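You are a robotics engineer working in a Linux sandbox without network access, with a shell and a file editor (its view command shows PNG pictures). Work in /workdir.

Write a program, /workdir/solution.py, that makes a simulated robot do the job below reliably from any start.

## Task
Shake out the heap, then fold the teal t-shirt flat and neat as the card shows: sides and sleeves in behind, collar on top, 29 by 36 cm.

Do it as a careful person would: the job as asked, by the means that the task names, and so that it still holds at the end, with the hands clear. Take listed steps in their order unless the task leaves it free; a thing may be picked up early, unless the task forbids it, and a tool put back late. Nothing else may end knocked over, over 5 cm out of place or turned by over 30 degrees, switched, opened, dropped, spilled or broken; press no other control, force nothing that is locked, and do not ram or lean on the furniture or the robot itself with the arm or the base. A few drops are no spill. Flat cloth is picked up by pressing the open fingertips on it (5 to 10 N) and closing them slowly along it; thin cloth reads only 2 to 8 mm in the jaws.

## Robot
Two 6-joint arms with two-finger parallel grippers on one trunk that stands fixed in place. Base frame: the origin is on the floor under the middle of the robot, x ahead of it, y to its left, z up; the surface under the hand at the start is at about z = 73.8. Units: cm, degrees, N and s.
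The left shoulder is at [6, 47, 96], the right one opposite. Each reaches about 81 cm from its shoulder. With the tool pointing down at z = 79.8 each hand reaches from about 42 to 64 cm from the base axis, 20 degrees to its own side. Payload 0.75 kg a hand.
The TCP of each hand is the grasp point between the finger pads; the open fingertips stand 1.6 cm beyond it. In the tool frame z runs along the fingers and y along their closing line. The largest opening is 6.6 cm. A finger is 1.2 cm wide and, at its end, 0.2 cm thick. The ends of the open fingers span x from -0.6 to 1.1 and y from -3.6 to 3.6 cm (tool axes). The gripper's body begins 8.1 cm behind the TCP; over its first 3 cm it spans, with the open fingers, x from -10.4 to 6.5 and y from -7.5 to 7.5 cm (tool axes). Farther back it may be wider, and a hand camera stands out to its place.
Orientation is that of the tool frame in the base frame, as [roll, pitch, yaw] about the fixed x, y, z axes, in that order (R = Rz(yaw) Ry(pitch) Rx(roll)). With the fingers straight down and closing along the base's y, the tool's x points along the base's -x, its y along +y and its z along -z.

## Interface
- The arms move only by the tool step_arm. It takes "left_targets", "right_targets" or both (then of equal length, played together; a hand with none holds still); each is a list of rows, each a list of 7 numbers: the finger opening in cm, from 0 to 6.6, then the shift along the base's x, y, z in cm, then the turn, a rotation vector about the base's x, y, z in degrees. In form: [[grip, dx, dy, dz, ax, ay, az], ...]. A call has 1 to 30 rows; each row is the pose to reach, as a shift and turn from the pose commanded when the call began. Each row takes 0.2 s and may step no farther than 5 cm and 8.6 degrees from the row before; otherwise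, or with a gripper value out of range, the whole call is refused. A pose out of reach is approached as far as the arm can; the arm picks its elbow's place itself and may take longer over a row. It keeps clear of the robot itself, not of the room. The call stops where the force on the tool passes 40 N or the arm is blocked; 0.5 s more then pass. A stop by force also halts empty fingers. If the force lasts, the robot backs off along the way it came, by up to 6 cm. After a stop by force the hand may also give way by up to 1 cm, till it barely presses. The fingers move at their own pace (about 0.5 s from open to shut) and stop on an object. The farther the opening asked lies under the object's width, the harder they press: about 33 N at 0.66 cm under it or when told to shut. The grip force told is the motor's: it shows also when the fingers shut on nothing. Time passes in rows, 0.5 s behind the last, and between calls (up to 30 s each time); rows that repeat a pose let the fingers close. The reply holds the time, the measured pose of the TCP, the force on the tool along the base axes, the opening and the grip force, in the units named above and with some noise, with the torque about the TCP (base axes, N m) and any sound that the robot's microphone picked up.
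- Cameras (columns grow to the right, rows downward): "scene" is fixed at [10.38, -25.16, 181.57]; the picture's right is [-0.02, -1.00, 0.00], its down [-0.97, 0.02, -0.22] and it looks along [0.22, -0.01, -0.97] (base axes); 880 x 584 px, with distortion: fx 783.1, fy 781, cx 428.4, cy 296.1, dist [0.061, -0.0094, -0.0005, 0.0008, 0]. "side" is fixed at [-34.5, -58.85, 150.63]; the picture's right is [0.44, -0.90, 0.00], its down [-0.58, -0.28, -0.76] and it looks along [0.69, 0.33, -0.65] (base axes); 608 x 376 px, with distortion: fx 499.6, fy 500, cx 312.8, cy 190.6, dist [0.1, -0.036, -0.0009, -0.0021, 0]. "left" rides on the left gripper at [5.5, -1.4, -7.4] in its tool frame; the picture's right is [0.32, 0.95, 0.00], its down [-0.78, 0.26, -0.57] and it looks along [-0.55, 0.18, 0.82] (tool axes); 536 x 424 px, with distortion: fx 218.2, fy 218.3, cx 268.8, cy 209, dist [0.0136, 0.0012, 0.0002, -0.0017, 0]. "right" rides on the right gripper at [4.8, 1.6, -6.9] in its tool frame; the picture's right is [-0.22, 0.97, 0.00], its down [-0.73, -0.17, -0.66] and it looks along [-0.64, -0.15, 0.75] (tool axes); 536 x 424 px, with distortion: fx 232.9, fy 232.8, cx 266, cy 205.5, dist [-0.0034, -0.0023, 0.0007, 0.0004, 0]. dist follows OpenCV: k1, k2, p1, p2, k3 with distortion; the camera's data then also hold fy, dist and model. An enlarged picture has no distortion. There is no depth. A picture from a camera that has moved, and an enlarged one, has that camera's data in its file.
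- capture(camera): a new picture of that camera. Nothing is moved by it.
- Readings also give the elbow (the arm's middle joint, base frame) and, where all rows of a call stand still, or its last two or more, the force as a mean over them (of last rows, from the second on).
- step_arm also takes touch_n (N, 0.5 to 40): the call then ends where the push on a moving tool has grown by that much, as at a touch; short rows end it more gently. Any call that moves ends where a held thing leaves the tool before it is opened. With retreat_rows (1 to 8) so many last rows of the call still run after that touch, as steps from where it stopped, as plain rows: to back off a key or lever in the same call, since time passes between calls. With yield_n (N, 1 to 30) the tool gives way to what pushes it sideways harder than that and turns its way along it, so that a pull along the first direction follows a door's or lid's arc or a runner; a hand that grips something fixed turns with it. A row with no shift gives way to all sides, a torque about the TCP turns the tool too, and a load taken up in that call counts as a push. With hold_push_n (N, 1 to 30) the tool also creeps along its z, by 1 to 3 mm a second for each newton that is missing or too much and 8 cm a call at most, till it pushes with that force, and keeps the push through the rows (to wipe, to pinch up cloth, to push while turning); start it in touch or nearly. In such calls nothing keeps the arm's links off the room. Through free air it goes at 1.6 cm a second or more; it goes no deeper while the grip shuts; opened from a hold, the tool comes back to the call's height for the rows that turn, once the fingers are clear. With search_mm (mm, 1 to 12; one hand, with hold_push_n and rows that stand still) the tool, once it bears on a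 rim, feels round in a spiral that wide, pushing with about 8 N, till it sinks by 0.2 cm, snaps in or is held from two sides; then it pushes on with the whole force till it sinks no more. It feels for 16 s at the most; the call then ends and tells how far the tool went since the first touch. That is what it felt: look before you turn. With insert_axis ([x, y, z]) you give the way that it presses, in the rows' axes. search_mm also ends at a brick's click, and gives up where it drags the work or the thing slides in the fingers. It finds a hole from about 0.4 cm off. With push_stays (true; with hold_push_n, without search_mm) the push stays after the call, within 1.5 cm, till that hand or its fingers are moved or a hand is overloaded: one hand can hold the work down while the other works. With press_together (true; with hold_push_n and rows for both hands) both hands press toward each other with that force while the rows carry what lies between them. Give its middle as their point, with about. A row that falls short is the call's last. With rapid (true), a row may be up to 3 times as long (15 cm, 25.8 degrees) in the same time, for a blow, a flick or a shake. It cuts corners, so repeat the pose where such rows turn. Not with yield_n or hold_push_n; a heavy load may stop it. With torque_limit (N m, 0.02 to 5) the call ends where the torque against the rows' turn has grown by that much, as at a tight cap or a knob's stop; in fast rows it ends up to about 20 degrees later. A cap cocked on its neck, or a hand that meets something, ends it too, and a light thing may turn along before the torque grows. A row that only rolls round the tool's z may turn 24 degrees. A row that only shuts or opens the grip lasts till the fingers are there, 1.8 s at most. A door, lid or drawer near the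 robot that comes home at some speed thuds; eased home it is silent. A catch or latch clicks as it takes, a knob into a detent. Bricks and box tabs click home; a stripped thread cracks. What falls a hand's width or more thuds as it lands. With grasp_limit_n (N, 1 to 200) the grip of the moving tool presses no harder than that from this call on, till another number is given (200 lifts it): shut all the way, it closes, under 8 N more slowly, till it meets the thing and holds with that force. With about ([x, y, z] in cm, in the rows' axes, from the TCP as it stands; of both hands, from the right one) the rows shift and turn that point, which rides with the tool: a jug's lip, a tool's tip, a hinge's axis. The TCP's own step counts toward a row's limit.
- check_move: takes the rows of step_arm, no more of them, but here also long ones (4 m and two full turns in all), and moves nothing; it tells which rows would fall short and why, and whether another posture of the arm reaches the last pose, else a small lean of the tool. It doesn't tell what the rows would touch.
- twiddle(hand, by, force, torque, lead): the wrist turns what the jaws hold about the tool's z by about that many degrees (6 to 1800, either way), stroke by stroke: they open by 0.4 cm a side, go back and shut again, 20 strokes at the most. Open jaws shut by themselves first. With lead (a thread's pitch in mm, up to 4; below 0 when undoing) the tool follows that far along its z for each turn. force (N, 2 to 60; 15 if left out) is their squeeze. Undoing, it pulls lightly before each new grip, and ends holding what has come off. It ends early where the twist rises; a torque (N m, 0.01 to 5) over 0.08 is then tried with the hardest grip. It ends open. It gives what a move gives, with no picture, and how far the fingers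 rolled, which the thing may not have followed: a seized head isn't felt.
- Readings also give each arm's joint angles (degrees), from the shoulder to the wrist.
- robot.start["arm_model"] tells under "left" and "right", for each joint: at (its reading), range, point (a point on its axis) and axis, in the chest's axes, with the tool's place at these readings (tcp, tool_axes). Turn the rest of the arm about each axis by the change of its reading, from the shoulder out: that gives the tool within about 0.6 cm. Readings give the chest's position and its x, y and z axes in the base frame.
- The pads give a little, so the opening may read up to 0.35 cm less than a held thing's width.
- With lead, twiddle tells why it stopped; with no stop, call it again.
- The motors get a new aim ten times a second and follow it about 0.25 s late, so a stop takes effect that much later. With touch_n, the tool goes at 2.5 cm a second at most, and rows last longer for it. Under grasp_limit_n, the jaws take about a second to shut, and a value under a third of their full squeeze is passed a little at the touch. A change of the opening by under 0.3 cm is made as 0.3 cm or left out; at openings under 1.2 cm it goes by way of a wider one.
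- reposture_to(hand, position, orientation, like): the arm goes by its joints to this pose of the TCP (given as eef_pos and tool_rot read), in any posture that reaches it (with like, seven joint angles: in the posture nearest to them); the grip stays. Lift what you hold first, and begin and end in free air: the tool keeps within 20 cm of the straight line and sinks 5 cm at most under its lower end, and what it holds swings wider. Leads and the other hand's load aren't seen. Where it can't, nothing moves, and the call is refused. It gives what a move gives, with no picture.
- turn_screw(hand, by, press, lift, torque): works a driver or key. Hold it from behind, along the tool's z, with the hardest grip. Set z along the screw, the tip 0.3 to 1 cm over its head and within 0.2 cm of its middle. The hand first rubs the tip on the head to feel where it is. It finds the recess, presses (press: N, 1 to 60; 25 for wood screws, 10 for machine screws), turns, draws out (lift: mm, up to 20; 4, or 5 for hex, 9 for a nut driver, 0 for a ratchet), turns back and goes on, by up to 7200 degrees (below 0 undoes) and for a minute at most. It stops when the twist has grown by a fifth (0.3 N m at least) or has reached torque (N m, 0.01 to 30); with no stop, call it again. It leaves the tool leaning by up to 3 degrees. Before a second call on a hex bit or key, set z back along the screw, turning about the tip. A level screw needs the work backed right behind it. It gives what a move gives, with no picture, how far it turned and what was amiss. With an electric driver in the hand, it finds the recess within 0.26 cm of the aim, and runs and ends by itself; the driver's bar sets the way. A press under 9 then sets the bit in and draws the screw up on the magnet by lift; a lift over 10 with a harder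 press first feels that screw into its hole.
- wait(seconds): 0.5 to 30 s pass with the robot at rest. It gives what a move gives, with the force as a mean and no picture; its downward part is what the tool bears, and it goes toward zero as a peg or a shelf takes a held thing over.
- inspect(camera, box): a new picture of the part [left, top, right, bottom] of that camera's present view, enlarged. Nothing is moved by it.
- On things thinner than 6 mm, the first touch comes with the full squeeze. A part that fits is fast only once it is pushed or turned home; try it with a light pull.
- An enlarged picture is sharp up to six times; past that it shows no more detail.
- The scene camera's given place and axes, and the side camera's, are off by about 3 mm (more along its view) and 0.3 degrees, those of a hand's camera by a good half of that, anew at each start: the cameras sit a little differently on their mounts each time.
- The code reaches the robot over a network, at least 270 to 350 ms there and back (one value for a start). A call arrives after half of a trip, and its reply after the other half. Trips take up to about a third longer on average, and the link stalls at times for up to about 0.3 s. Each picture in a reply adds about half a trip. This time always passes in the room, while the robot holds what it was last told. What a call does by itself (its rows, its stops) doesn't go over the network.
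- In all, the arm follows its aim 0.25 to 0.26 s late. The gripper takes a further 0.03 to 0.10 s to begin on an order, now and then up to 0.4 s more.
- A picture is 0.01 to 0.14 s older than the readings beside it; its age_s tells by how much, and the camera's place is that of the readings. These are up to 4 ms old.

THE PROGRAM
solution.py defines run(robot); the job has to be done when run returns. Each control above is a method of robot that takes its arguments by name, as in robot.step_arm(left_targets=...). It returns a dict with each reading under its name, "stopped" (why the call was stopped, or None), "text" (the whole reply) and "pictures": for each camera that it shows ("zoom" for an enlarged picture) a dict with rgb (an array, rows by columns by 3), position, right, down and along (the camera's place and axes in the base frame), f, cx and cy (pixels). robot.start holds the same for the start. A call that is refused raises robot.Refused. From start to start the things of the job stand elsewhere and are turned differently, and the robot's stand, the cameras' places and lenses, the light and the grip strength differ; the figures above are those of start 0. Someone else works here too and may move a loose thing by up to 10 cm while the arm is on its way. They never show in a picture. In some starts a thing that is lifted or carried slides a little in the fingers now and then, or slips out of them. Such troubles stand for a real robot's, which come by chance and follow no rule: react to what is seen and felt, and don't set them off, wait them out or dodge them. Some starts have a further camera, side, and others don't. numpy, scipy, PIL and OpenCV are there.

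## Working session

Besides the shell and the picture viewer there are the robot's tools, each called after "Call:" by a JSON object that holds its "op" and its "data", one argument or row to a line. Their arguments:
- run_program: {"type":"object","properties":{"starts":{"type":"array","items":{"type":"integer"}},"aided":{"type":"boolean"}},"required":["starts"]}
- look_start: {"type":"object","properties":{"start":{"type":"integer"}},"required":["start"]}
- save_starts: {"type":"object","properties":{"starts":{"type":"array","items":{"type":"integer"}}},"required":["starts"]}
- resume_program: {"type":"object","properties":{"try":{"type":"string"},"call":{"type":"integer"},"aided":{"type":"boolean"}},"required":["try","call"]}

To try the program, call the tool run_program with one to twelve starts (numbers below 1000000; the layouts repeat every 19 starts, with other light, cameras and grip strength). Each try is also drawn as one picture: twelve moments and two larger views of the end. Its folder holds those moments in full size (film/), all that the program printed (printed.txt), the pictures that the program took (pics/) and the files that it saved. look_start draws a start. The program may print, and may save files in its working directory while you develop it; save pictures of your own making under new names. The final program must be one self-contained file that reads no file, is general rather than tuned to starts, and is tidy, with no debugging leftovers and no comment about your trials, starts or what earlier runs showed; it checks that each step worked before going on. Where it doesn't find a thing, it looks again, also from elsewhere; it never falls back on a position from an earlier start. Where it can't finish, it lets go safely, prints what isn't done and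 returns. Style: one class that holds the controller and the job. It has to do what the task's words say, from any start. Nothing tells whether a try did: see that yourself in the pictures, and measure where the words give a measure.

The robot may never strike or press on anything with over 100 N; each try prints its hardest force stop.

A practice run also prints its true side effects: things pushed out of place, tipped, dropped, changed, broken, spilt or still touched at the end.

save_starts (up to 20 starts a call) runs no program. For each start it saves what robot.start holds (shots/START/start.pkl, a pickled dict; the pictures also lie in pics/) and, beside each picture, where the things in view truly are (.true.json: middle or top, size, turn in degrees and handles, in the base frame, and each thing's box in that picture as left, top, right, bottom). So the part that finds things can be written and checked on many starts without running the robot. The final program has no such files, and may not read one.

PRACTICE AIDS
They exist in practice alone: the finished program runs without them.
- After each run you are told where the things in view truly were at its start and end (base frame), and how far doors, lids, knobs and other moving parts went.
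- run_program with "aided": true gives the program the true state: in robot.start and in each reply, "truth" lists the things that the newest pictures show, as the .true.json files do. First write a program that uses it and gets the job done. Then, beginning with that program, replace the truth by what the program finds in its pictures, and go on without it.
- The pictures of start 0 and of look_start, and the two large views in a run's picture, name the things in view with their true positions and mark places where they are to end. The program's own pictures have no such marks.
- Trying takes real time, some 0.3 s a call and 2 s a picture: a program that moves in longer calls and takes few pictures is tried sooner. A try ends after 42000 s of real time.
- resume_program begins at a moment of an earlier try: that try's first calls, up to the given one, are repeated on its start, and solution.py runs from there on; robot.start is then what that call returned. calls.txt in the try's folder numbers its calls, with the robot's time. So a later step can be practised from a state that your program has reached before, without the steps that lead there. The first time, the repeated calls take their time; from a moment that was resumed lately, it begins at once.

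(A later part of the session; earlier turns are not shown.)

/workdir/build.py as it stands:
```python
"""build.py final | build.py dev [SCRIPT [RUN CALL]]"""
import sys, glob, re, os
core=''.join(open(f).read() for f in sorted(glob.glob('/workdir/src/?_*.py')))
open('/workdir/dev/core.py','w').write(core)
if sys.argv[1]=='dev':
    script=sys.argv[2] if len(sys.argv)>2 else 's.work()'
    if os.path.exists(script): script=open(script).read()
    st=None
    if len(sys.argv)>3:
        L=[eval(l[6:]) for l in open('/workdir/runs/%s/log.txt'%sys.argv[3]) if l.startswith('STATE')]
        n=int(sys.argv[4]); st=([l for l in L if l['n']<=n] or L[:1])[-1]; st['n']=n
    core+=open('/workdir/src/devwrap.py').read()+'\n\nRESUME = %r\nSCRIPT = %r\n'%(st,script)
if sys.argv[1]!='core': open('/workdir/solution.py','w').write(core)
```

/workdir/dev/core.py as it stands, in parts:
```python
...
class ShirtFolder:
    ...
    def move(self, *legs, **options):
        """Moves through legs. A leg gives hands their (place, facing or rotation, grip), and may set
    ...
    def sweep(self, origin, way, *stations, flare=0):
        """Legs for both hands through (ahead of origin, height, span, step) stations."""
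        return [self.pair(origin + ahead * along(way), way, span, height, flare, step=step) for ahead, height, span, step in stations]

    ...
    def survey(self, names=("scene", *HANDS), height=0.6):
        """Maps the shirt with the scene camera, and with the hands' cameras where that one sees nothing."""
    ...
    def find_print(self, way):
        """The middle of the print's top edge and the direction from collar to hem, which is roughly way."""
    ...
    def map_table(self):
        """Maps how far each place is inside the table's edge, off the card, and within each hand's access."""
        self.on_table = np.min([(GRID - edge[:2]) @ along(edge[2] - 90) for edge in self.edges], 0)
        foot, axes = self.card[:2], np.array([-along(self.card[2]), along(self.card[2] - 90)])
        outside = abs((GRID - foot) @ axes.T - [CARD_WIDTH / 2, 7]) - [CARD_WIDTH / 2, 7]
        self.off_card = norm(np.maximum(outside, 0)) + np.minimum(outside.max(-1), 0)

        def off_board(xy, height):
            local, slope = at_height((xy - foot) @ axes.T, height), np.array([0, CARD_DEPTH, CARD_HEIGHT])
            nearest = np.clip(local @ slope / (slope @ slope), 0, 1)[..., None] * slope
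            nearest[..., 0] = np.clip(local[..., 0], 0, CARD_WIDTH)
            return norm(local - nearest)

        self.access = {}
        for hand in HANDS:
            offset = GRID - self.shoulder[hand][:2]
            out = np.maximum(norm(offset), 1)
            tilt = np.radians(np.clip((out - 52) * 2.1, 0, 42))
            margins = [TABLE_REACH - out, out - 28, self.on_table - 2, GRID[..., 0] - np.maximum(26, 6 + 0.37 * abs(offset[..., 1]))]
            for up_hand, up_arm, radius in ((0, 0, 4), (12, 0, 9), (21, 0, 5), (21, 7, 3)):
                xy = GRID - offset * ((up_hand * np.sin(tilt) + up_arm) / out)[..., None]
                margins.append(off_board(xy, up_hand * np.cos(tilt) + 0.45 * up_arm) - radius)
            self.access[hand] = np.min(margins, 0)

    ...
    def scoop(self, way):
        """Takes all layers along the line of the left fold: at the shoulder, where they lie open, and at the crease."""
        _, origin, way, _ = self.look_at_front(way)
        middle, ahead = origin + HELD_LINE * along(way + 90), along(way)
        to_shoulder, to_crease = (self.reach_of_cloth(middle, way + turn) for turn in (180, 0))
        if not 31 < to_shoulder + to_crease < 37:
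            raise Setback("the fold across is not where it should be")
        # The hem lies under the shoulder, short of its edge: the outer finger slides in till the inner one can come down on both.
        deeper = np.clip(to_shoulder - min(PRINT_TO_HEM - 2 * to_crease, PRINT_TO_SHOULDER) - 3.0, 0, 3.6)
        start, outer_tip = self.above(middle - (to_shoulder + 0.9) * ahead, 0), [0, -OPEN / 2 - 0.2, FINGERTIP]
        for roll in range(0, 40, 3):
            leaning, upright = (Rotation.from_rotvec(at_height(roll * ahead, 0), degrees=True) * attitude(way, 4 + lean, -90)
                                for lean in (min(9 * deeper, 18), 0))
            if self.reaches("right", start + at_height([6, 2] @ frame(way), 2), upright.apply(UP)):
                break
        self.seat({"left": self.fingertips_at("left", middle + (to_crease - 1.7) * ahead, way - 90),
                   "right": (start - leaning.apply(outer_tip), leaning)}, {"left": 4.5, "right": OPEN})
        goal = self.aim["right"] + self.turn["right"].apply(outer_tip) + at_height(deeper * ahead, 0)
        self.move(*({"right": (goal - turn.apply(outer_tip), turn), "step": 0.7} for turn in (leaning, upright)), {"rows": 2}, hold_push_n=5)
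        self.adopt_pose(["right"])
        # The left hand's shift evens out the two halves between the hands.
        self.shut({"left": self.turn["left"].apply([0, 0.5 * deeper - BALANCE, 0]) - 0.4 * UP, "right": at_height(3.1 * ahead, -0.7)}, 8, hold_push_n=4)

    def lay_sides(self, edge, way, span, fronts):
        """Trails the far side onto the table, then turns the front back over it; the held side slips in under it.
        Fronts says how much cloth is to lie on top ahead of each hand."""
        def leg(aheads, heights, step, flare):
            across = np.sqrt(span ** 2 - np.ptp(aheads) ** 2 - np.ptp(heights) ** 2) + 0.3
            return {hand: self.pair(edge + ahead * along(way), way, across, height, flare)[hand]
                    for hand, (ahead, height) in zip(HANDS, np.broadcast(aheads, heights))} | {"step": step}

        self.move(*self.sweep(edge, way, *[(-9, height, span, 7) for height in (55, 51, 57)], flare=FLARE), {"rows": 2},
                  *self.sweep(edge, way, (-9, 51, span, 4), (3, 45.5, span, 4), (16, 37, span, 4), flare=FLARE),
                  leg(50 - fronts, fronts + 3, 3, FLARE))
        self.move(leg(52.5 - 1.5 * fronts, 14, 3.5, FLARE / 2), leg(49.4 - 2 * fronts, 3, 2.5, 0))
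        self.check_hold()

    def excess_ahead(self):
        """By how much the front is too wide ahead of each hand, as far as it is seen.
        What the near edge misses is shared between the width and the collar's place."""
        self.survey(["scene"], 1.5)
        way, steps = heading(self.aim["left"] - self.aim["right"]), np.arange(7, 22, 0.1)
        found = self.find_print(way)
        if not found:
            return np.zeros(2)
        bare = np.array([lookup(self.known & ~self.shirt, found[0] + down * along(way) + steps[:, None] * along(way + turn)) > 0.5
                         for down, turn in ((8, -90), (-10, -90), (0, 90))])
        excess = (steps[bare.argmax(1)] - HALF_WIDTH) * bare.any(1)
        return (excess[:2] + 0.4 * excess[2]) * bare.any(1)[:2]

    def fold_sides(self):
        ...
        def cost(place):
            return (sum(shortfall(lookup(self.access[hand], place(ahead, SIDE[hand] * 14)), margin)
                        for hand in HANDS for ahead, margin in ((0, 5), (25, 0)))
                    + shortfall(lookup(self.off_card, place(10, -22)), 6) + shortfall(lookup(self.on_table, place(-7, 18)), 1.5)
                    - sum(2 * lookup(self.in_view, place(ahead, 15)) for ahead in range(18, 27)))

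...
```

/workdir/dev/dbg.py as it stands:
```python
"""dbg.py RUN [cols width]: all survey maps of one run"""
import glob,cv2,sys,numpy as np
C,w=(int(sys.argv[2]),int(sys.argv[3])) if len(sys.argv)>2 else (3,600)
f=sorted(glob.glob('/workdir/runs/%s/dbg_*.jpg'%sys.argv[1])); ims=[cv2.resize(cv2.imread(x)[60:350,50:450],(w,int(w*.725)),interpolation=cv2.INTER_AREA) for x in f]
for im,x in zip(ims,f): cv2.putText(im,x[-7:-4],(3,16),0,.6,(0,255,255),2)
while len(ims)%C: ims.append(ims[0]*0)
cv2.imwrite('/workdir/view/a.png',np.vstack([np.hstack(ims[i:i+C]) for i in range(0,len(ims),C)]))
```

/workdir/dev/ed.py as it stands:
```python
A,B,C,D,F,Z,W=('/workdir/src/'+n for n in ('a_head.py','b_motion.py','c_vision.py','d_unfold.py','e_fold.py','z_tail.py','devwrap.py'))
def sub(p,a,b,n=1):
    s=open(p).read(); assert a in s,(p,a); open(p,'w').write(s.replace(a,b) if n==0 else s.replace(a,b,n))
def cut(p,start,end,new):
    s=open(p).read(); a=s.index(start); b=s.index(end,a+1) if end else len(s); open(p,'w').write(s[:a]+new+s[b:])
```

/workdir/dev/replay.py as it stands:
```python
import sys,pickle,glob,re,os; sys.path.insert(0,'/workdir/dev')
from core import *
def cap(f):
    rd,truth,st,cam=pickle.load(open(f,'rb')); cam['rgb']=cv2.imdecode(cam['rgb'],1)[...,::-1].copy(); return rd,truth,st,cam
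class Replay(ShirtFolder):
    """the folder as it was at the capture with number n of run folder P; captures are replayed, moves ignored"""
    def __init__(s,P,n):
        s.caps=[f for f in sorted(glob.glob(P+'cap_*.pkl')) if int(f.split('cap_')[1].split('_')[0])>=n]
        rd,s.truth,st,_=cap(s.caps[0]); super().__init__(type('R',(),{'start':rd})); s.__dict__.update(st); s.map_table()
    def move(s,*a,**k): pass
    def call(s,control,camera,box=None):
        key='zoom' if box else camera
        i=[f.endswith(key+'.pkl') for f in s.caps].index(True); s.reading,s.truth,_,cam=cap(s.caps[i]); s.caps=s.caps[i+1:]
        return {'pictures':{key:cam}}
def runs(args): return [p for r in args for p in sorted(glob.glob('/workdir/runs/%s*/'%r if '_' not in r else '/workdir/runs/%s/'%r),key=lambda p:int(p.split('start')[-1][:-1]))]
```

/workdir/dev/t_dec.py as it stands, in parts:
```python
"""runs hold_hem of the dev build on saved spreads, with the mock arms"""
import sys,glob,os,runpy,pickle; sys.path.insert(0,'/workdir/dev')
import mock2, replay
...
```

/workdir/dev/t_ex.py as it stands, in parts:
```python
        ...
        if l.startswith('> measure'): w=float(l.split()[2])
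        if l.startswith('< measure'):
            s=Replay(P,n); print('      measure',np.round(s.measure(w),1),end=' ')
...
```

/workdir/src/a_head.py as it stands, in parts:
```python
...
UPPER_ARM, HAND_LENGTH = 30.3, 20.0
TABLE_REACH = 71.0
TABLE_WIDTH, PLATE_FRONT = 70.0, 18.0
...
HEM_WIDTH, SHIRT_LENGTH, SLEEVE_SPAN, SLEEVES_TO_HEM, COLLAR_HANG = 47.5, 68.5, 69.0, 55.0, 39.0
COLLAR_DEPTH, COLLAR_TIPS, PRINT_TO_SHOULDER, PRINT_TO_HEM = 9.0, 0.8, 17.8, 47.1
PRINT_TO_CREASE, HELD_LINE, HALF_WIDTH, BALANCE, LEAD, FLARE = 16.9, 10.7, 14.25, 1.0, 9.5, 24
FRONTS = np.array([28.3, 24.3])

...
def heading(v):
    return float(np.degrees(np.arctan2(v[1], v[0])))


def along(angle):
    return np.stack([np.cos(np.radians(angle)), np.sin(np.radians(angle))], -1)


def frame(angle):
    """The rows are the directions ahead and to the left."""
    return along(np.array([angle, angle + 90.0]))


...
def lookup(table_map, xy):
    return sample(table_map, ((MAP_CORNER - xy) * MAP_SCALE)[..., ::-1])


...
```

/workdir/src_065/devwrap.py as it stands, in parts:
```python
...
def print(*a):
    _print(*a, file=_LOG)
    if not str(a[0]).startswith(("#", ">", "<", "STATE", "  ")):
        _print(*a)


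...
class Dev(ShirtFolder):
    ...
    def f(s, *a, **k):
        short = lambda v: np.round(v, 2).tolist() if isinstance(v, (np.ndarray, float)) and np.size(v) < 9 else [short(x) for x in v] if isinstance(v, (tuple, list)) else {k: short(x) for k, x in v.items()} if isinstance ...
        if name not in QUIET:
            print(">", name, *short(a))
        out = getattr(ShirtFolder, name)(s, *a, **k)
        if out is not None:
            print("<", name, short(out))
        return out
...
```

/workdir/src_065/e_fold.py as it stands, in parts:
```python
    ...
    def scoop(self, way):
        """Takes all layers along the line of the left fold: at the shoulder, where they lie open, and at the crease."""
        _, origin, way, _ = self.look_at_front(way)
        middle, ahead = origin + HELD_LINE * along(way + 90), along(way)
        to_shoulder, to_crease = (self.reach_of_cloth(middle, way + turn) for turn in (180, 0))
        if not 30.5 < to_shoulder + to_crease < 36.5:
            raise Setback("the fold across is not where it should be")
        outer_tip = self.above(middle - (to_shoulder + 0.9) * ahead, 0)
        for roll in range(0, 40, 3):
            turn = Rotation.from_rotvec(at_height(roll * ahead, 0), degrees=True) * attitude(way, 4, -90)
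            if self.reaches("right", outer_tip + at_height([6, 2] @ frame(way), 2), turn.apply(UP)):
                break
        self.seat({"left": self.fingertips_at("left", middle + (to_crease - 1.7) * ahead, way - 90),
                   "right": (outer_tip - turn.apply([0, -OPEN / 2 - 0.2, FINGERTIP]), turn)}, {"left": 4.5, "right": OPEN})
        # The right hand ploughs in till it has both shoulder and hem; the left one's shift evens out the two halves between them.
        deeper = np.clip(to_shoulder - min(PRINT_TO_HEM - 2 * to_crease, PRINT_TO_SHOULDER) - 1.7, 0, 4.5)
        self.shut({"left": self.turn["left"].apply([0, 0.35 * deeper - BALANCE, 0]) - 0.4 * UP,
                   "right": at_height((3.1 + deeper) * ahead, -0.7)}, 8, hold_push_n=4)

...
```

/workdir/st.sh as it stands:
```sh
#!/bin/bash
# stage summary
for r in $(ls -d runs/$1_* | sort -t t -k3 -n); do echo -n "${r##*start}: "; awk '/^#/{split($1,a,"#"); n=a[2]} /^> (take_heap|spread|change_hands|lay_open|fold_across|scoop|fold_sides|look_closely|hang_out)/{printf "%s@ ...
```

```bash
cd /workdir; ./st.sh 068; for r in runs/068_*; do echo -n "${r##*/} "; awk '/^> scoop/{f=1} f&&/GRIP|X hang|^< excess|^< measure|^END|^< flatten/{print "   " substr($0,1,150)}' $r/log.txt | tr -s ' ' | tr '\n' ';' | sed 's/< excess_ahead/ex/g; s/< measure/M/; s/| sleeve[^;]*;/;/g' | cut -c1-420; echo; done; tail -22 runs/068_start99/log.txt | grep -v -e STATE -e TRUTH | cut -c1-420; cd dev; python3 t_scoop.py 068 | cut -c1-100; cd ..; python3 dev/parcel.py 068
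```

```text
89: take_h@5 [56.0] [64.5] [68.5] [75.0] spread@73 hang_o@73 [78.32] [False] spread@89 hang_o@89 [76.5] [True] lay_op@107 hang_o@107 [47.09] change@115 hang_o@128 [51.09] fold_a@141 scoop@151 fold_s@166 END 
90: take_h@5 [42.0] [53.0] [72.5] spread@53 hang_o@53 [75.64] [False] spread@71 hang_o@71 [76.5] [True] lay_op@91 hang_o@91 [51.09] change@100 hang_o@113 [47.09] fold_a@125 scoop@137 fold_s@154 END 
91: take_h@5 [35.5] [73.0] spread@40 hang_o@40 [76.18] [True] lay_op@57 hang_o@57 [51.09] change@66 hang_o@81 [51.09] fold_a@94 scoop@106 fold_s@123 END 
92: take_h@5 [35.0] [75.0] spread@38 hang_o@38 [78.32] [True] lay_op@57 hang_o@57 [51.09] change@66 hang_o@81 [43.4] fold_a@92 scoop@104 fold_s@121 END 
93: take_h@5 [38.5] [72.0] spread@45 hang_o@45 [75.1] [False] spread@63 hang_o@63 [76.5] [True] lay_op@83 hang_o@83 [51.09] fold_a@96 look_c@103 scoop@114 fold_s@129 END 
94: take_h@5 [38.0] [76.0] spread@39 hang_o@39 [79.4] [False] spread@57 hang_o@57 [76.5] [True] lay_op@75 hang_o@75 [51.09] change@84 hang_o@97 [47.09] fold_a@109 scoop@119 fold_s@136 END 
95: take_h@5 [42.5] [66.0] [50.0] [63.0] spread@70 hang_o@70 [65.45] [True] lay_op@89 hang_o@89 [43.4] change@96 hang_o@111 [51.09] fold_a@124 scoop@136 fold_s@155 END 
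96: take_h@5 [57.0] [76.0] spread@41 hang_o@41 [73.18] [False] spread@56 hang_o@56 [70.51] [True] lay_op@75 hang_o@75 SET take_h@83 [66.5] [75.0] spread@108 hang_o@108 [78.32] [False] spread@126 hang_o@126 [76.5] [False] spread@136 hang_o@136 [70.38] [75.0] spread@160 hang_o@160 [78.32] [False] spread@176 hang_o@176 [70.51] [False] spread@185 hang_o@185 [70.38] [86.5] spread@214 hang_o@214 [81.54] [False] spread@230 hang_o@230 [76.5] [True] lay_op@248 hang_o@248 [47.09] change@256 hang_o@269 [51.09] fold_a@282 scoop@294 fold_s@309 END 
97: take_h@5 [38.5] [74.0] spread@40 hang_o@40 [71.2] [True] lay_op@56 hang_o@56 [51.09] fold_a@69 scoop@81 fold_s@96 END 
98: take_h@5 [35.0] [79.5] spread@39 hang_o@39 [81.54] [False] spread@57 hang_o@57 [76.5] [True] lay_op@75 hang_o@75 [51.09] change@84 hang_o@99 [51.09] fold_a@112 scoop@122 fold_s@137 END 
99: take_h@5 [42.0] [70.5] [72.5] spread@52 hang_o@52 [75.64] [False] spread@68 hang_o@68 [76.5] [True] lay_op@88 hang_o@88 [47.09] fold_a@100 scoop@110 fold_s@127 SET 
068_start89  GRIP 1.0 [[0.7, 0.4, -0.4], [2.9, 1.2, -0.7]] [0.3, 0.48]; X hang 28.2 L -0.1 27.3 -1.3 | hems -6.5 7.0 -29.5 , -2.4 4.3 -14.8 ; ex [2.13, 0.03]; ex [0.73, -0.67]; < flatten 1.5; M [[32.81, 33.02], [4.19, 5.01], [14.75, 14.96], [13.77, 14.05]]; END ['its collar is crumpled'] 4.1 556;

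068_start90  GRIP 1.0 [[-0.3, -0.3, -0.4], [3.0, 0.9, -0.7]] [0.42, 0.53]; X hang 28.8 L -0.2 27.3 -1.2 | hems -1.7 5.1 -37.3 , -0.6 1.4 -10.5 ; ex [0.05, 0.15]; < flatten 1.5; M [[33.11, 33.5], [3.04, 4.78], [12.51, 12.7], [16.34, 16.45]]; END [] 3.8 380;

068_start91  GRIP 1.0 [[-0.6, -0.8, -0.4], [3.0, 0.9, -0.7]] [0.37, 0.46]; X hang 28.6 L -0.6 27.2 -1.2 | hems -0.2 -0.7 -37.9 , -1.9 -2.9 -7.8 ; ex [-1.95, -1.25]; ex [-0.67, 0.13]; < flatten 1.0; M [[32.03, 32.57], [2.09, 3.37], [13.6, 13.96], [15.9, 16.15]]; END [] 3.0 356;

068_start92  GRIP 1.0 [[-0.6, -0.8, -0.4], [3.0, 0.9, -0.7]] [0.35, 0.43]; X hang 30.0 L -0.3 28.1 -1.9 | hems -3.3 7.5 -37.0 , -1.5 0.3 -9.4 ; ex [-1.93, -0.43]; ex [0.63, 0.53]; < flatten 1.7; M [[32.93, 33.78], [2.02, 3.59], [11.61, 11.81], [17.39, 17.48]]; END ['its collar is 2.9 cm off the middle'] 3.8 371;

068_start93  GRIP 1.0 [[-0.5, -0.2, -0.4], [2.9, 1.1, -0.7]] [0.33, 0.48]; X hang 28.3 L -0.3 27.3 -1.0 | hems 1.0 -1.8 -34.7 , -1.7 -1.1 -10.3 ; ex [0.43, 0.23]; < flatten 1.0; M [[32.74, 33.03], [2.52, 4.33], [13.75, 13.97], [16.11, 16.26]]; END [] 3.4 332;

068_start94  GRIP 1.0 [[0.2, 0.3, -0.4], [2.8, 1.2, -0.7]] [0.39, 0.45]; X hang 28.2 L 0.2 26.8 -1.7 | hems -3.6 3.7 -34.1 , -1.8 3.1 -13.9 ; ex [5.71, 1.01]; ex [-1.83, -0.63]; ex [-0.21, -0.31]; < flatten 1.6; M [[33.55, 33.71], [2.63, 3.99], [10.66, 10.81], [17.27, 17.45]]; END ['its collar is 3.3 cm off the middle', 'its collar is crumpled'] 3.8 414;

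068_start95  GRIP 1.0 [[-0.6, -0.8, -0.4], [2.9, 1.0, -0.7]] [0.32, 0.52]; X hang 29.5 L -0.8 28.2 -1.6 | hems 1.4 -2.8 -36.7 , -2.2 -1.8 -7.4 ; ex [-1.25, 0.55]; ex [-1.19, 0.01]; < flatten 1.2; M [[31.94, 32.17], [2.57, 4.07], [13.64, 13.79], [15.36, 15.62]]; END [] 3.0 402;

068_start96  GRIP 1.0 [[-0.8, -0.3, -0.4], [2.9, 1.1, -0.7]] [0.3, 0.41]; X hang 29.5 L -0.4 28.2 -0.9 | hems -6.2 5.0 -29.6 , -3.4 4.7 -15.0 ; ex [-0.99, 0.11]; < flatten 1.5; M [[32.25, 32.52], [2.48, 3.82], [14.41, 14.56], [15.47, 16.0]]; END [] 3.7 751;

068_start97  GRIP 1.0 [[-0.4, -0.4, -0.4], [2.9, 1.2, -0.7]] [0.32, 0.5]; X hang 29.2 L -0.6 27.6 -1.3 | hems -0.5 -5.9 -32.6 , -2.6 -2.4 -12.1 ; ex [-0.85, 0.25]; < flatten 1.2; M [[31.66, 31.91], [2.22, 3.33], [14.23, 14.31], [15.74, 16.14]]; END [] 3.5 277;

068_start98  GRIP 1.0 [[-0.7, -0.7, -0.4], [2.9, 1.1, -0.7]] [0.34, 0.41]; X hang 29.8 L -0.3 28.3 -1.2 | hems -1.7 -4.6 -33.8 , -2.2 -3.1 -11.4 ; ex [-2.87, -1.87]; ex [-1.41, -0.01]; < flatten 1.2; M [[30.32, 30.48], [3.26, 4.31], [13.14, 13.7], [14.92, 15.0]]; END [] 3.4 357;

068_start99  GRIP 1.0 [[-0.6, -0.8, -0.4], [2.9, 1.1, -0.7]] [0.34, 0.39]; X hang 30.1 L -0.6 28.2 -1.9 | hems -4.4 7.8 -30.8 , -2.6 3.2 -15.4 ; ex [-1.29, -0.09]; ex [-1.57, -0.17]; ex [-0.15, 0.55];

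< excess_ahead [-1.57, -0.17]
#143 step_arm 37/3958 t=293.3 | l [43.8 3.8 97.9] e[-0.2 -0.2 -0.7] F[-3.7 2.3 -0.5] w0.31 g24 | r [44.0 -25.4 97.6] e[0.0 0.6 -1.0] F[-0.6 1.2 -1.9] w0.36 g23
> lay_sides [30.6 24.6]
#144 step_arm 67/4026 t=299.0 | l [55.1 2.9 106.4] e[-0.2 -0.7 -0.8] F[1.9 -2.5 0.4] w0.31 g23 | r [61.6 -25.0 101.2] e[0.2 0.6 0.0] F[0.9 1.9 1.1] w0.36 g23
#145 step_arm 60/4085 t=303.0 | l [24.7 3.0 76.2] e[0.6 0.0 -0.4] F[3.8 -6.1 1.5] w0.31 g23 | r [36.0 -24.6 76.3] e[-0.2 0.3 -0.2] F[0.9 4.2 0.6] w0.36 g23
  SNAP
#146 scene 6/4091 !! 1.93 times; it has an f, cx and cy of its own
#147 side 8/4099 !! 2.69 times; it has an f, cx and cy of its own
> excess_ahead
#148 scene 9/4108
< find_print [[38.64, -7.39], 105.77]
< excess_ahead [-0.15, 0.55]
#149 step_arm 33/4142 t=306.6 | l [23.0 5.8 76.3] e[-25.0 -38.2 -41.3] F[-1.8 3.3 1.0] w3.50 g0 | r [37.2 -27.6 76.8] e[-10.8 24.4 -40.8] F[-0.4 -0.2 1.0] w3.47 g0 !! stopped in row 7 (left hand): the arm was blocked (arm near the robot's body); the commanded pose is now the measured one
SET 307 stopped in row 7 (left hand): the arm was blocked (arm near the robot' ['fold_sides', 'let_go']
#150 scene 4/4146
> put_down
#151 step_arm 28/4174 t=311.3 | l [48.6 43.6 117.3] e[0.6 -0.4 -0.2] F[-4.5 -0.1 -2.5] w6.61 g0
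#152 step_arm 9/4182 t=315.1 | r [48.2 -51.9 117.2] e[0.2 0.1 -0.4] F[-3.8 0.9 -2.8] w6.58 g0
068_89 held 16.0 N -15.8 | ts 18.1 tc 17.8 tr 16.2 hem 7.6 behind 10.5 K 43.2 deeper 0.0  hems -6.5 
068_90 held 16.3 N -18.8 | ts 17.9 tc 16.6 tr 17.6 hem 13.3 behind 4.6 K 46.5 deeper 0.0  hems -1.7 
068_91 held 17.1 N -15.6 | ts 17.6 tc 15.9 tr 17.1 hem 15.3 behind 2.3 K 47.1 deeper 0.0  hems -0.2 
068_92 held 16.4 N -17.8 | ts 18.5 tc 15.6 tr 17.0 hem 14.9 behind 3.6 K 46.1 deeper 0.0  hems -3.3 
068_93 held 16.5 N -15.3 | ts 18.3 tc 16.4 tr 16.6 hem 14.7 behind 3.6 K 47.5 deeper 0.0  hems 1.0 -
068_94 held 15.6 N -19.8 | ts 17.1 tc 18.0 tr 17.8 hem 12.2 behind 4.9 K 48.2 deeper -0.1  hems -3.6
068_95 held 16.4 N -17.7 | ts 17.8 tc 15.8 tr 17.1 hem 15.4 behind 2.4 K 47.0 deeper -0.0  hems 1.4 
068_96 held 17.2 N -17.3 | ts 18.3 tc 16.0 tr 14.9 hem 15.0 behind 3.3 K 47.0 deeper 0.0  hems -6.2 
068_97 held 17.1 N -15.2 | ts 18.5 tc 16.2 tr 15.5 hem 15.6 behind 2.9 K 48.0 deeper 0.0  hems -0.5 
068_98 held 16.2 N -15.7 | ts 18.7 tc 15.0 tr 14.3 hem 17.3 behind 1.4 K 47.3 deeper 0.0  hems -1.7 
068_99 held 17.0 N -15.9 | ts 18.3 tc 15.9 tr 15.2 hem 14.8 behind 3.5 K 46.6 deeper 0.0  hems -4.4 
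```

View /workdir/view/a.png

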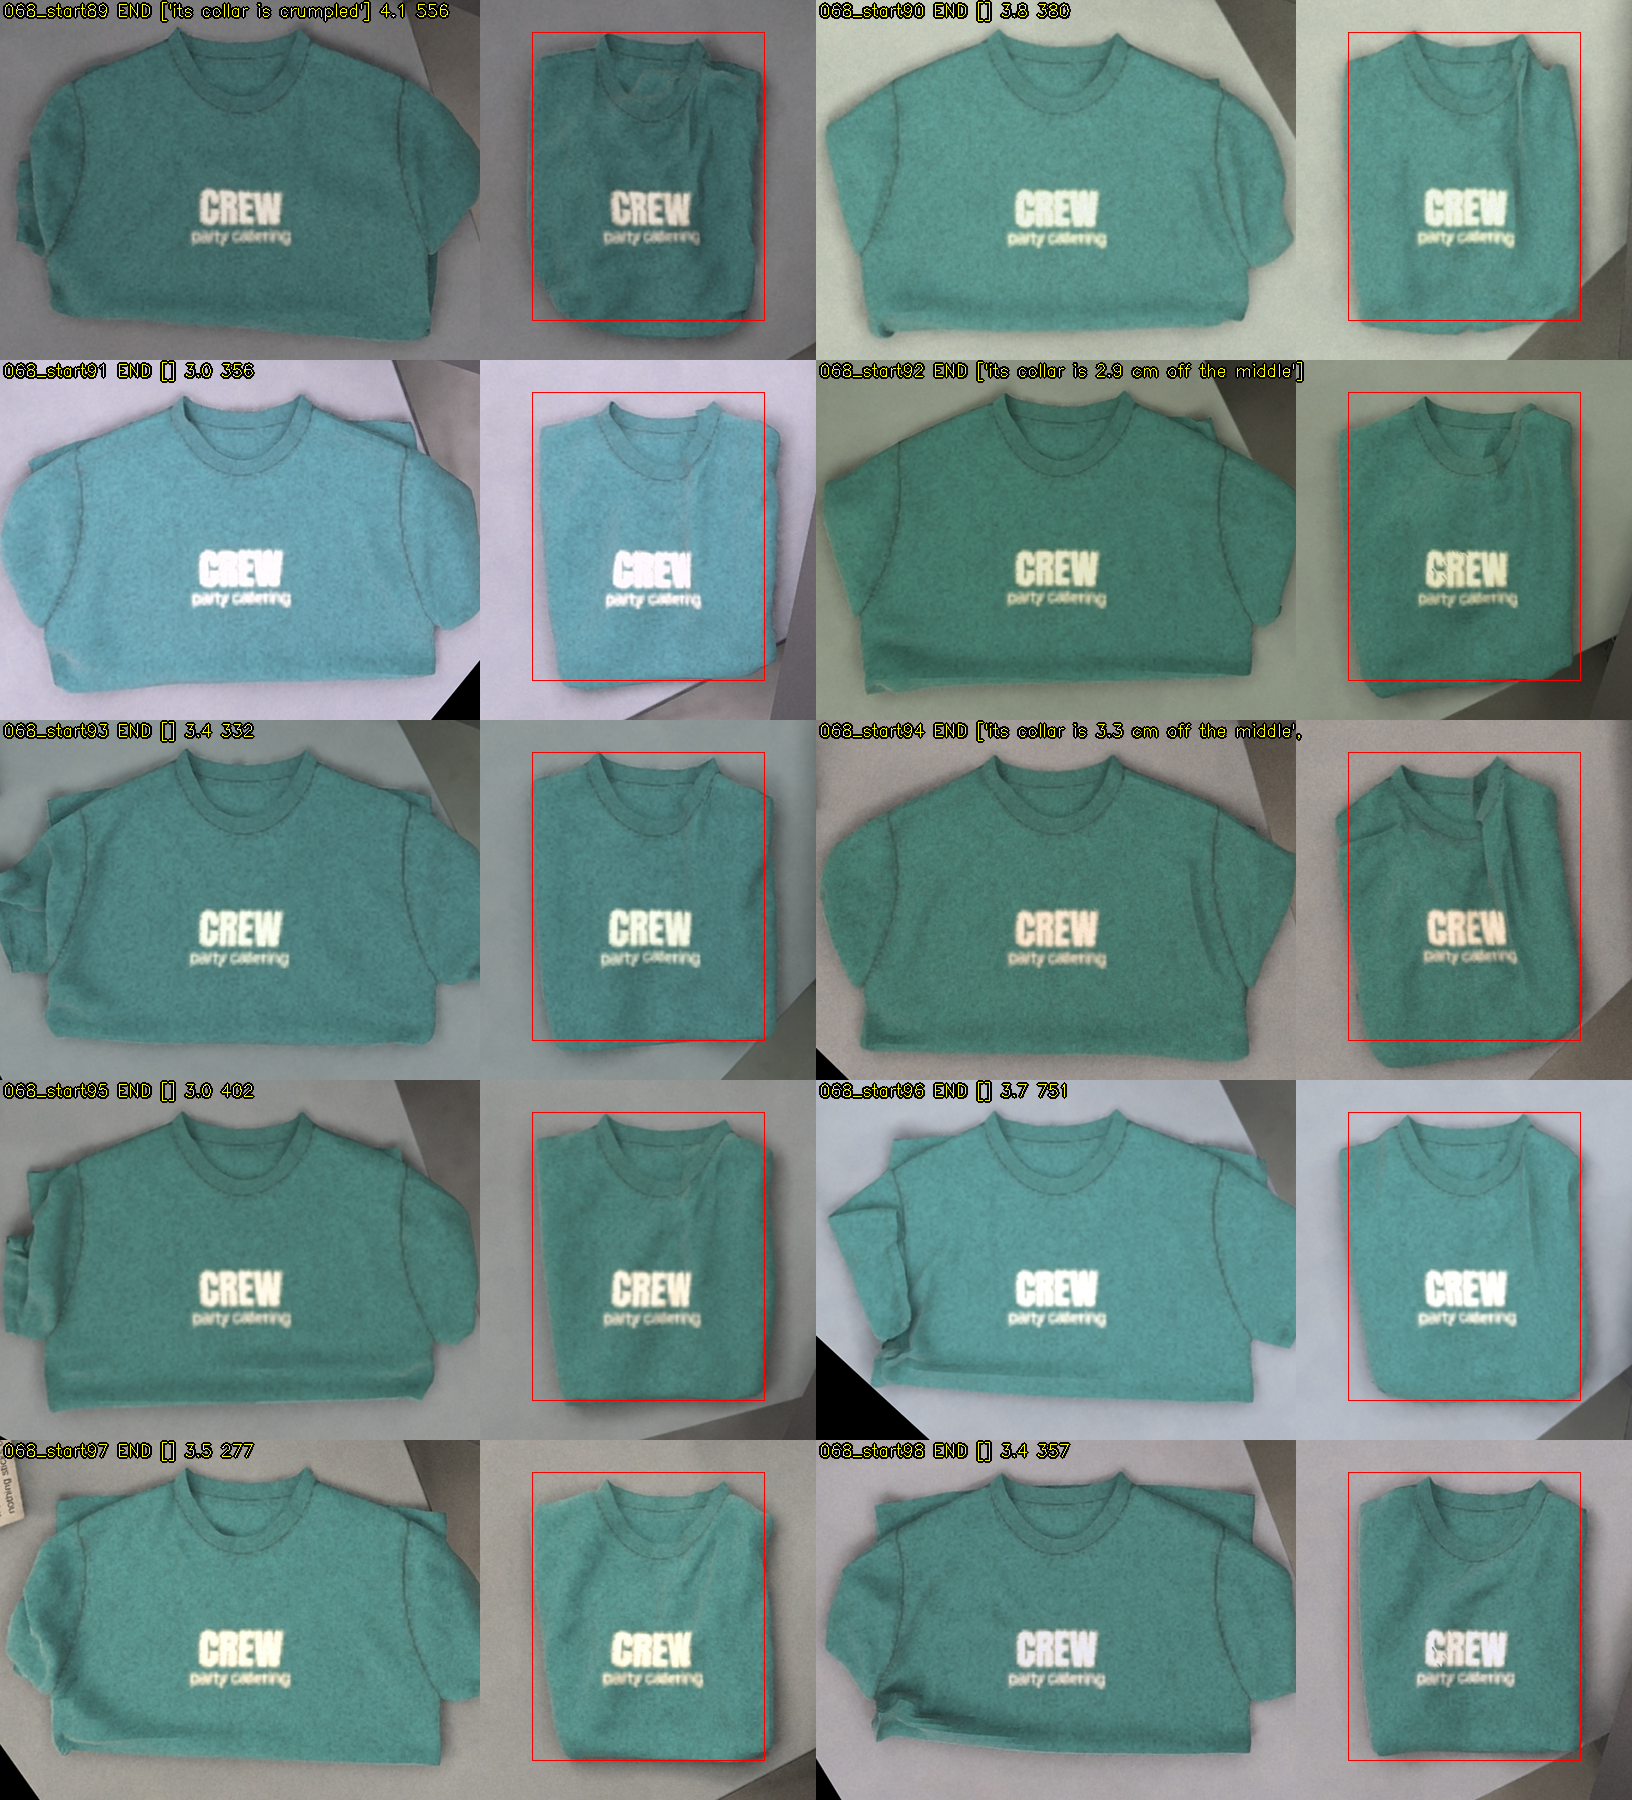

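```bash
cd /workdir; python3 build.py core; cd dev; cat > t_ex.py <<'EOF'
from replay import *
R=[]
for P in runs(sys.argv[1:]):
    L=open(P+'log.txt').read().split('\n'); ne=M=None; k=0
    for i,l in enumerate(L):
        if l[:1]=='#': n=int(l.split()[0][1:])
        if l.startswith('> excess'): ne=n+1; k+=1
        if l.startswith('< best_place'): bp=eval(l[13:])
        if l.startswith('> lay_sides'): fr=[float(x) for x in l[13:-1].split()]
        if 'X hang' in l: mode=float(l.split('hems')[1].split()[1])
        if l.startswith('< measure'): M=np.array(eval(l[10:]))
        if l.startswith('< flatten'): fl=float(l.split()[2])
    if M is None or M.shape!=(4,2): continue
    s=Replay(P,ne); s.survey(['scene'],1.5); w=heading(s.aim['left']-s.aim['right']); steps=np.arange(7,22,.1); f=s.find_print(w)
    if not f: continue
    d=[]
    for way in (w,f[1]):
        bare=np.array([lookup(s.known&~s.shirt,f[0]+down*along(way)+steps[:,None]*along(way+turn))>.5 for down,turn in((8,-90),(-10,-90),(0,90))]); d+=list(np.where(bare.any(1),steps[bare.argmax(1)],np.nan))
    R.append([*d,f[1]-w,M[2,0],M[3,0],mode,fr[0],fr[1],fl,bp[0][0],bp[1],s.aim['left'][0]]); print(P.split('/')[-2],' '.join('%6.1f'%x for x in R[-1]))
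R=np.array(R); print(' '*11,' '.join('%6.1f'%x for x in np.nanmean(R,0))); np.save('ex.npy',R)
EOF
echo "              farL   farR   near | print-dir farL farR near | rot | Mnear Mfar mode frL frR flat edge way xL"; python3 t_ex.py 061 064 065 067 068
```

```text
              farL   farR   near | print-dir farL farR near | rot | Mnear Mfar mode frL frR flat edge way xL
061_start64   15.2   15.1   13.4   15.5   14.6   13.4    2.5   14.1   15.2   -0.6   27.6   24.1    1.7   31.0    2.0   25.1
061_start65   13.6   16.0   11.7   13.5   16.1   11.8   -1.5   13.1   15.0   -6.9   29.5   22.9    1.2   36.0   -2.0   27.6
061_start68   13.9   15.0   12.1   14.1   14.6   12.2    1.5   13.6   14.4   -7.3   28.3   23.1    0.9   35.0   -4.0   29.0
061_start69   13.9   14.9   12.5   13.8   15.1   12.6   -0.5   12.6   15.8   27.7   28.7   25.0    4.1   35.0   -4.0   28.3
061_start71   13.5   14.4   13.8   13.5   14.4   13.8    0.0   13.8   15.2   -7.6   29.1   23.7    0.9   35.0   -4.0   27.3
061_start72   13.3   13.8   14.5   12.9   14.6   14.6   -4.5   13.1   15.9    6.6   27.6   24.1    1.5   35.0   -2.0   29.4
061_start74   13.3   13.5   15.8   12.9   14.0   15.7   -2.0   16.1   14.4   -7.5   27.6   24.1    1.2   35.0   -4.0   30.0
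061_start75   12.8   14.2   14.5   13.0   13.9   14.6    1.0   15.3   13.7   -8.0   28.6   24.3    1.1   35.0   -2.0   28.2
064_start84   12.7   14.8   14.9   13.0   14.6   14.8    1.5   13.3   15.6    5.3   29.6   25.8    1.3   36.0   -2.0   28.1
064_start86   12.9   13.7   14.2   13.1   13.4   14.3    1.5   14.7   13.6   -4.4   27.6   24.1    1.0   35.0   -4.0   30.2
065_start76   13.2   14.7   14.0   13.2   14.9   13.9   -1.5   13.8   15.4   -2.8   29.0   24.5    0.9   36.0    2.0   27.2
065_start77   13.4   14.5   13.4   13.1   14.9   13.5   -2.5   12.1   15.9    4.6   29.3   25.2    3.4   35.0   -4.0   27.6
065_start78   15.0   14.1   13.0   14.5   14.8   13.0   -5.0   13.1   15.0    7.4   27.2   26.5    1.5   36.0   -2.0   31.3
065_start79   13.9   14.5   13.4   13.6   14.7   13.3   -2.0   14.0   14.4   -5.1   27.6   24.1    1.5   35.0   -4.0   30.2
065_start80   15.2   15.3   12.1   14.8   15.7   12.2   -2.0   13.1   15.3    5.3   29.0   23.8    1.2   35.0   -2.0   27.0
065_start81   14.8   16.3   12.4   15.1   15.8   12.5    2.0   13.0   15.9   28.9   28.7   25.5    3.1   36.0   -4.0   29.6
065_start82    nan   15.5   12.0    nan   16.2   12.1   -4.0   12.6   15.6   -3.0   27.6   22.5    1.2   37.0   -4.0   32.1
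065_start83   14.5   14.8   13.9   14.6   14.6   13.9    0.5   13.9   15.9   -4.5   26.5   22.8    1.6   35.0   -4.0   32.6
065_start85    nan    nan   16.5    nan    nan   16.5   -0.5   16.7   13.6   -4.1   27.6   24.1    1.0   35.0   -4.0   30.0
065_start87   13.1   15.7   12.6   13.1   15.4   12.6    1.5   14.3   14.0   -5.8   29.7   23.4    1.5   35.0   -4.0   26.6
065_start88   13.5   14.7   14.1   13.0   15.1   14.0   -3.5   13.1   16.1    5.9   27.6   24.1    1.5   35.0   -4.0   29.9
067_start84   13.4   15.3   13.3   13.2   15.7   13.4   -2.0   12.4   16.0   -5.5   29.6   23.6    1.5   36.0   -2.0   28.2
068_start89   15.7   14.6   12.1   15.3   15.2   12.0   -4.5   14.8   13.8    7.0   26.5   24.3    1.5   36.0    0.0   32.7
068_start90   14.5   15.0   13.1   14.5   15.0   13.2   -0.5   12.5   16.3    5.1   28.3   24.3    1.5   35.0   -4.0   29.4
068_start91   13.7   14.5   14.2   13.6   14.5   14.2   -0.5   13.6   15.9   -0.7   30.0   25.4    1.0   36.0   -2.0   26.1
068_start92   15.6   15.8   12.1   15.2   16.6   12.2   -3.5   11.6   17.4    7.5   29.9   24.7    1.7   37.0    0.0   26.8
068_start93   14.4   14.7   14.8   14.1   14.8   14.7   -1.5   13.8   16.1   -1.8   28.3   24.3    1.0   35.0   -4.0   29.0
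068_start94   14.3   14.9   12.6   14.2   15.1   12.7   -2.0   10.7   17.3    3.7   26.9   24.0    1.6   36.0    0.0   32.4
068_start95   13.1   14.8   13.7   12.9   15.0   13.8   -1.0   13.6   15.4   -2.8   29.4   23.8    1.2   37.0    4.0   27.6
068_start96   13.4   14.5   13.9   12.9   15.3   14.0   -4.0   14.4   15.5    5.0   28.3   24.3    1.5   35.0   -4.0   28.7
068_start97   13.8   14.9   13.6   13.4   15.5   13.6   -3.5   14.2   15.7   -5.9   28.3   24.3    1.2   37.0    0.0   30.0
068_start98   13.1   14.6   13.7   12.8   14.9   13.7   -1.5   13.1   14.9   -4.6   30.7   25.9    1.2   35.0   -4.0   24.3
              13.9   14.8   13.5   13.7   15.0   13.5   -1.3   13.6   15.3    1.0   28.4   24.3    1.5   35.4   -2.4   28.8
```

```bash
cd /workdir; cat > /tmp/e.py <<'EOF'
import sys; sys.path.insert(0,'/workdir/dev')
from ed import *
sub(F,"0.5 * deeper - BALANCE","0.35 * deeper - BALANCE")
sub(A,"16.9, 10.7, 14.25, 1.0, 9.5, 24","16.8, 11.3, 14.0, 1.25, 9.5, 24")
sub(A,"[28.3, 24.3]","[28.8, 24.6]")
sub(A,"9.0, 0.8, 17.8, 47.1","9.0, 0.8, 17.6, 47.1")
sub(F,"0.4 * excess[2]","0.3 * excess[2]")
sub(F,"place(-7, 18)","place(-9, 18)")
sub(A,"TABLE_REACH = 71.0","TABLE_REACH, NEAREST = 71.0, 26.0")
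sub(C,"np.maximum(26, 6","np.maximum(NEAREST, 6")
sub(F,"        self.move(*self.sweep(edge, way, *[(-9","        ends = 49.4 - 2 * fronts\n        edge = edge + [max(NEAREST + 0.5 - (edge + [ends[0], span / 2] @ frame(way))[0], 0), 0]\n        self.move(*self.sweep(edge, way, *[(-9")
sub(F,"leg(49.4 - 2 * fronts, 3","leg(ends, 3")
EOF
python3 /tmp/e.py; awk '/^#7[0-9] /,/^#86 /' runs/068_start96/log.txt | grep -v -e STATE -e TRUTH | cut -c1-260; python3 dev/dbg.py 068_start96 7 290
```

```text
#70 step_arm 6/2219 t=148.3 | l [40.3 14.1 76.6] e[-0.6 0.2 -0.2] F[-2.4 1.8 1.8] w4.00 g0 | r [43.6 -26.1 77.1] e[-0.1 0.3 0.4] F[0.0 0.1 2.1] w4.00 g0
#71 step_arm 31/2250 t=150.7 | l [41.0 13.6 75.8] e[0.1 -0.3 -0.7] F[-3.7 2.7 7.7] w4.00 g0 | r [43.9 -26.3 75.8] e[0.1 0.0 -1.3] F[-0.9 -0.6 10.3] w4.00 g0
#72 step_arm 58/2308 t=154.8 | l [41.3 13.6 75.8] e[0.3 0.1 -0.1] F[0.0 1.4 6.5] w0.15 g33 | r [44.0 -25.9 75.8] e[0.1 0.4 -0.0] F[-1.3 1.2 15.0] w0.67 g10
#73 step_arm 20/2328 t=156.2 | l [40.6 14.0 79.1] e[-0.6 0.4 -1.6] F[0.0 -0.5 -2.4] w0.15 g33 | r [43.2 -26.6 79.1] e[-0.7 -0.7 -1.7] F[0.5 1.2 -1.4] w0.52 g5
#74 step_arm 20/2348 t=157.8 | r [43.1 -26.8 79.1] e[-0.8 -0.9 -1.7] F[-0.1 1.1 -1.6] w0.44 g13
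#75 step_arm 13/2361 t=158.9 | r [43.1 -26.8 79.1] e[-0.8 -0.9 -1.7] F[1.5 0.4 -1.1] w0.37 g33
> lay_open
< best_place [[27.0, -6.0], 8.0]
> hang_out 40.0 71.5
< note_hold [[42.62, -6.14], 3.88, 39.62]
#76 step_arm 18/2378 t=160.4 | l [41.0 13.7 90.4] e[-0.2 0.1 -1.7] F[0.1 -0.1 -1.7] w0.15 g33 | r [43.3 -26.6 90.1] e[-0.6 -0.7 -2.0] F[-0.3 0.0 -2.1] w0.37 g33
#77 step_arm 32/2410 t=163.3 | l [54.6 15.1 144.6] e[0.6 -0.9 -1.0] F[-3.9 1.9 -4.3] w0.15 g33 | r [54.3 -24.0 144.1] e[0.3 0.0 -1.5] F[-3.6 -0.8 -5.3] w0.37 g33
< tension -1.35
#78 step_arm 13/2424 t=164.4 | l [55.5 16.3 143.8] e[1.5 -1.4 -1.8] F[4.0 -2.7 1.3] w0.15 g33 | r [54.5 -25.6 144.2] e[0.5 0.1 -1.4] F[-3.2 -0.2 -6.1] w0.37 g32
< tension 1.25
#79 step_arm 10/2434 t=165.4 | l [55.5 17.7 143.4] e[1.5 -1.8 -2.1] F[1.7 -2.3 0.6] w0.15 g33 | r [55.1 -26.9 143.6] e[1.1 0.7 -1.9] F[4.4 3.1 2.2] w0.37 g33
< tension 2.7
#80 step_arm 13/2446 t=166.5 | l [54.8 19.1 143.8] e[0.8 -2.5 -1.7] F[1.1 -3.9 0.5] w0.11 g33 | r [55.1 -28.1 143.2] e[1.1 1.4 -2.3] F[2.1 4.5 0.4] w0.37 g34
< tension 4.2
#81 step_arm 27/2473 t=169.1 | l [54.6 20.8 147.9] e[0.6 -0.8 0.4] F[2.3 -1.4 2.3] w0.00 g26 | r [54.6 -29.8 147.1] e[0.6 -0.2 -0.5] F[0.0 0.7 -1.4] w0.37 g33 !! stopped in row 4 (left hand): the held thing left the tool; the commanded pose is now the measured
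#82 step_arm 10/2484 t=170.3 | l [54.4 21.3 146.8] e[0.4 -0.3 -0.7] F[-1.1 -0.2 -2.9] w0.00 g26 | r [54.1 -29.8 147.5] e[0.1 -0.3 -0.1] F[-2.9 -1.0 -6.3] w0.37 g33
SET 170 the left hand has no cloth in it ['lay_open', 'hang_out']
#83 scene 5/2489
> take_heap
< take_heap right
> hold_far_ends right
> dangle right
#84 step_arm 11/2500 t=171.8 | r [54.1 -29.7 147.5] e[0.1 -0.2 -0.1] F[-1.8 -1.2 -3.5] w0.37 g33
#85 step_arm 77/2577 t=179.1 | l [17.5 23.4 112.8] e[-0.7 0.5 0.8] F[2.0 -0.7 2.2] w6.59 g0 | r [33.9 -8.4 156.2] e[-0.3 0.4 0.2] F[-1.2 -3.0 -6.8] w0.33 g33
#86 left 4/2582
```

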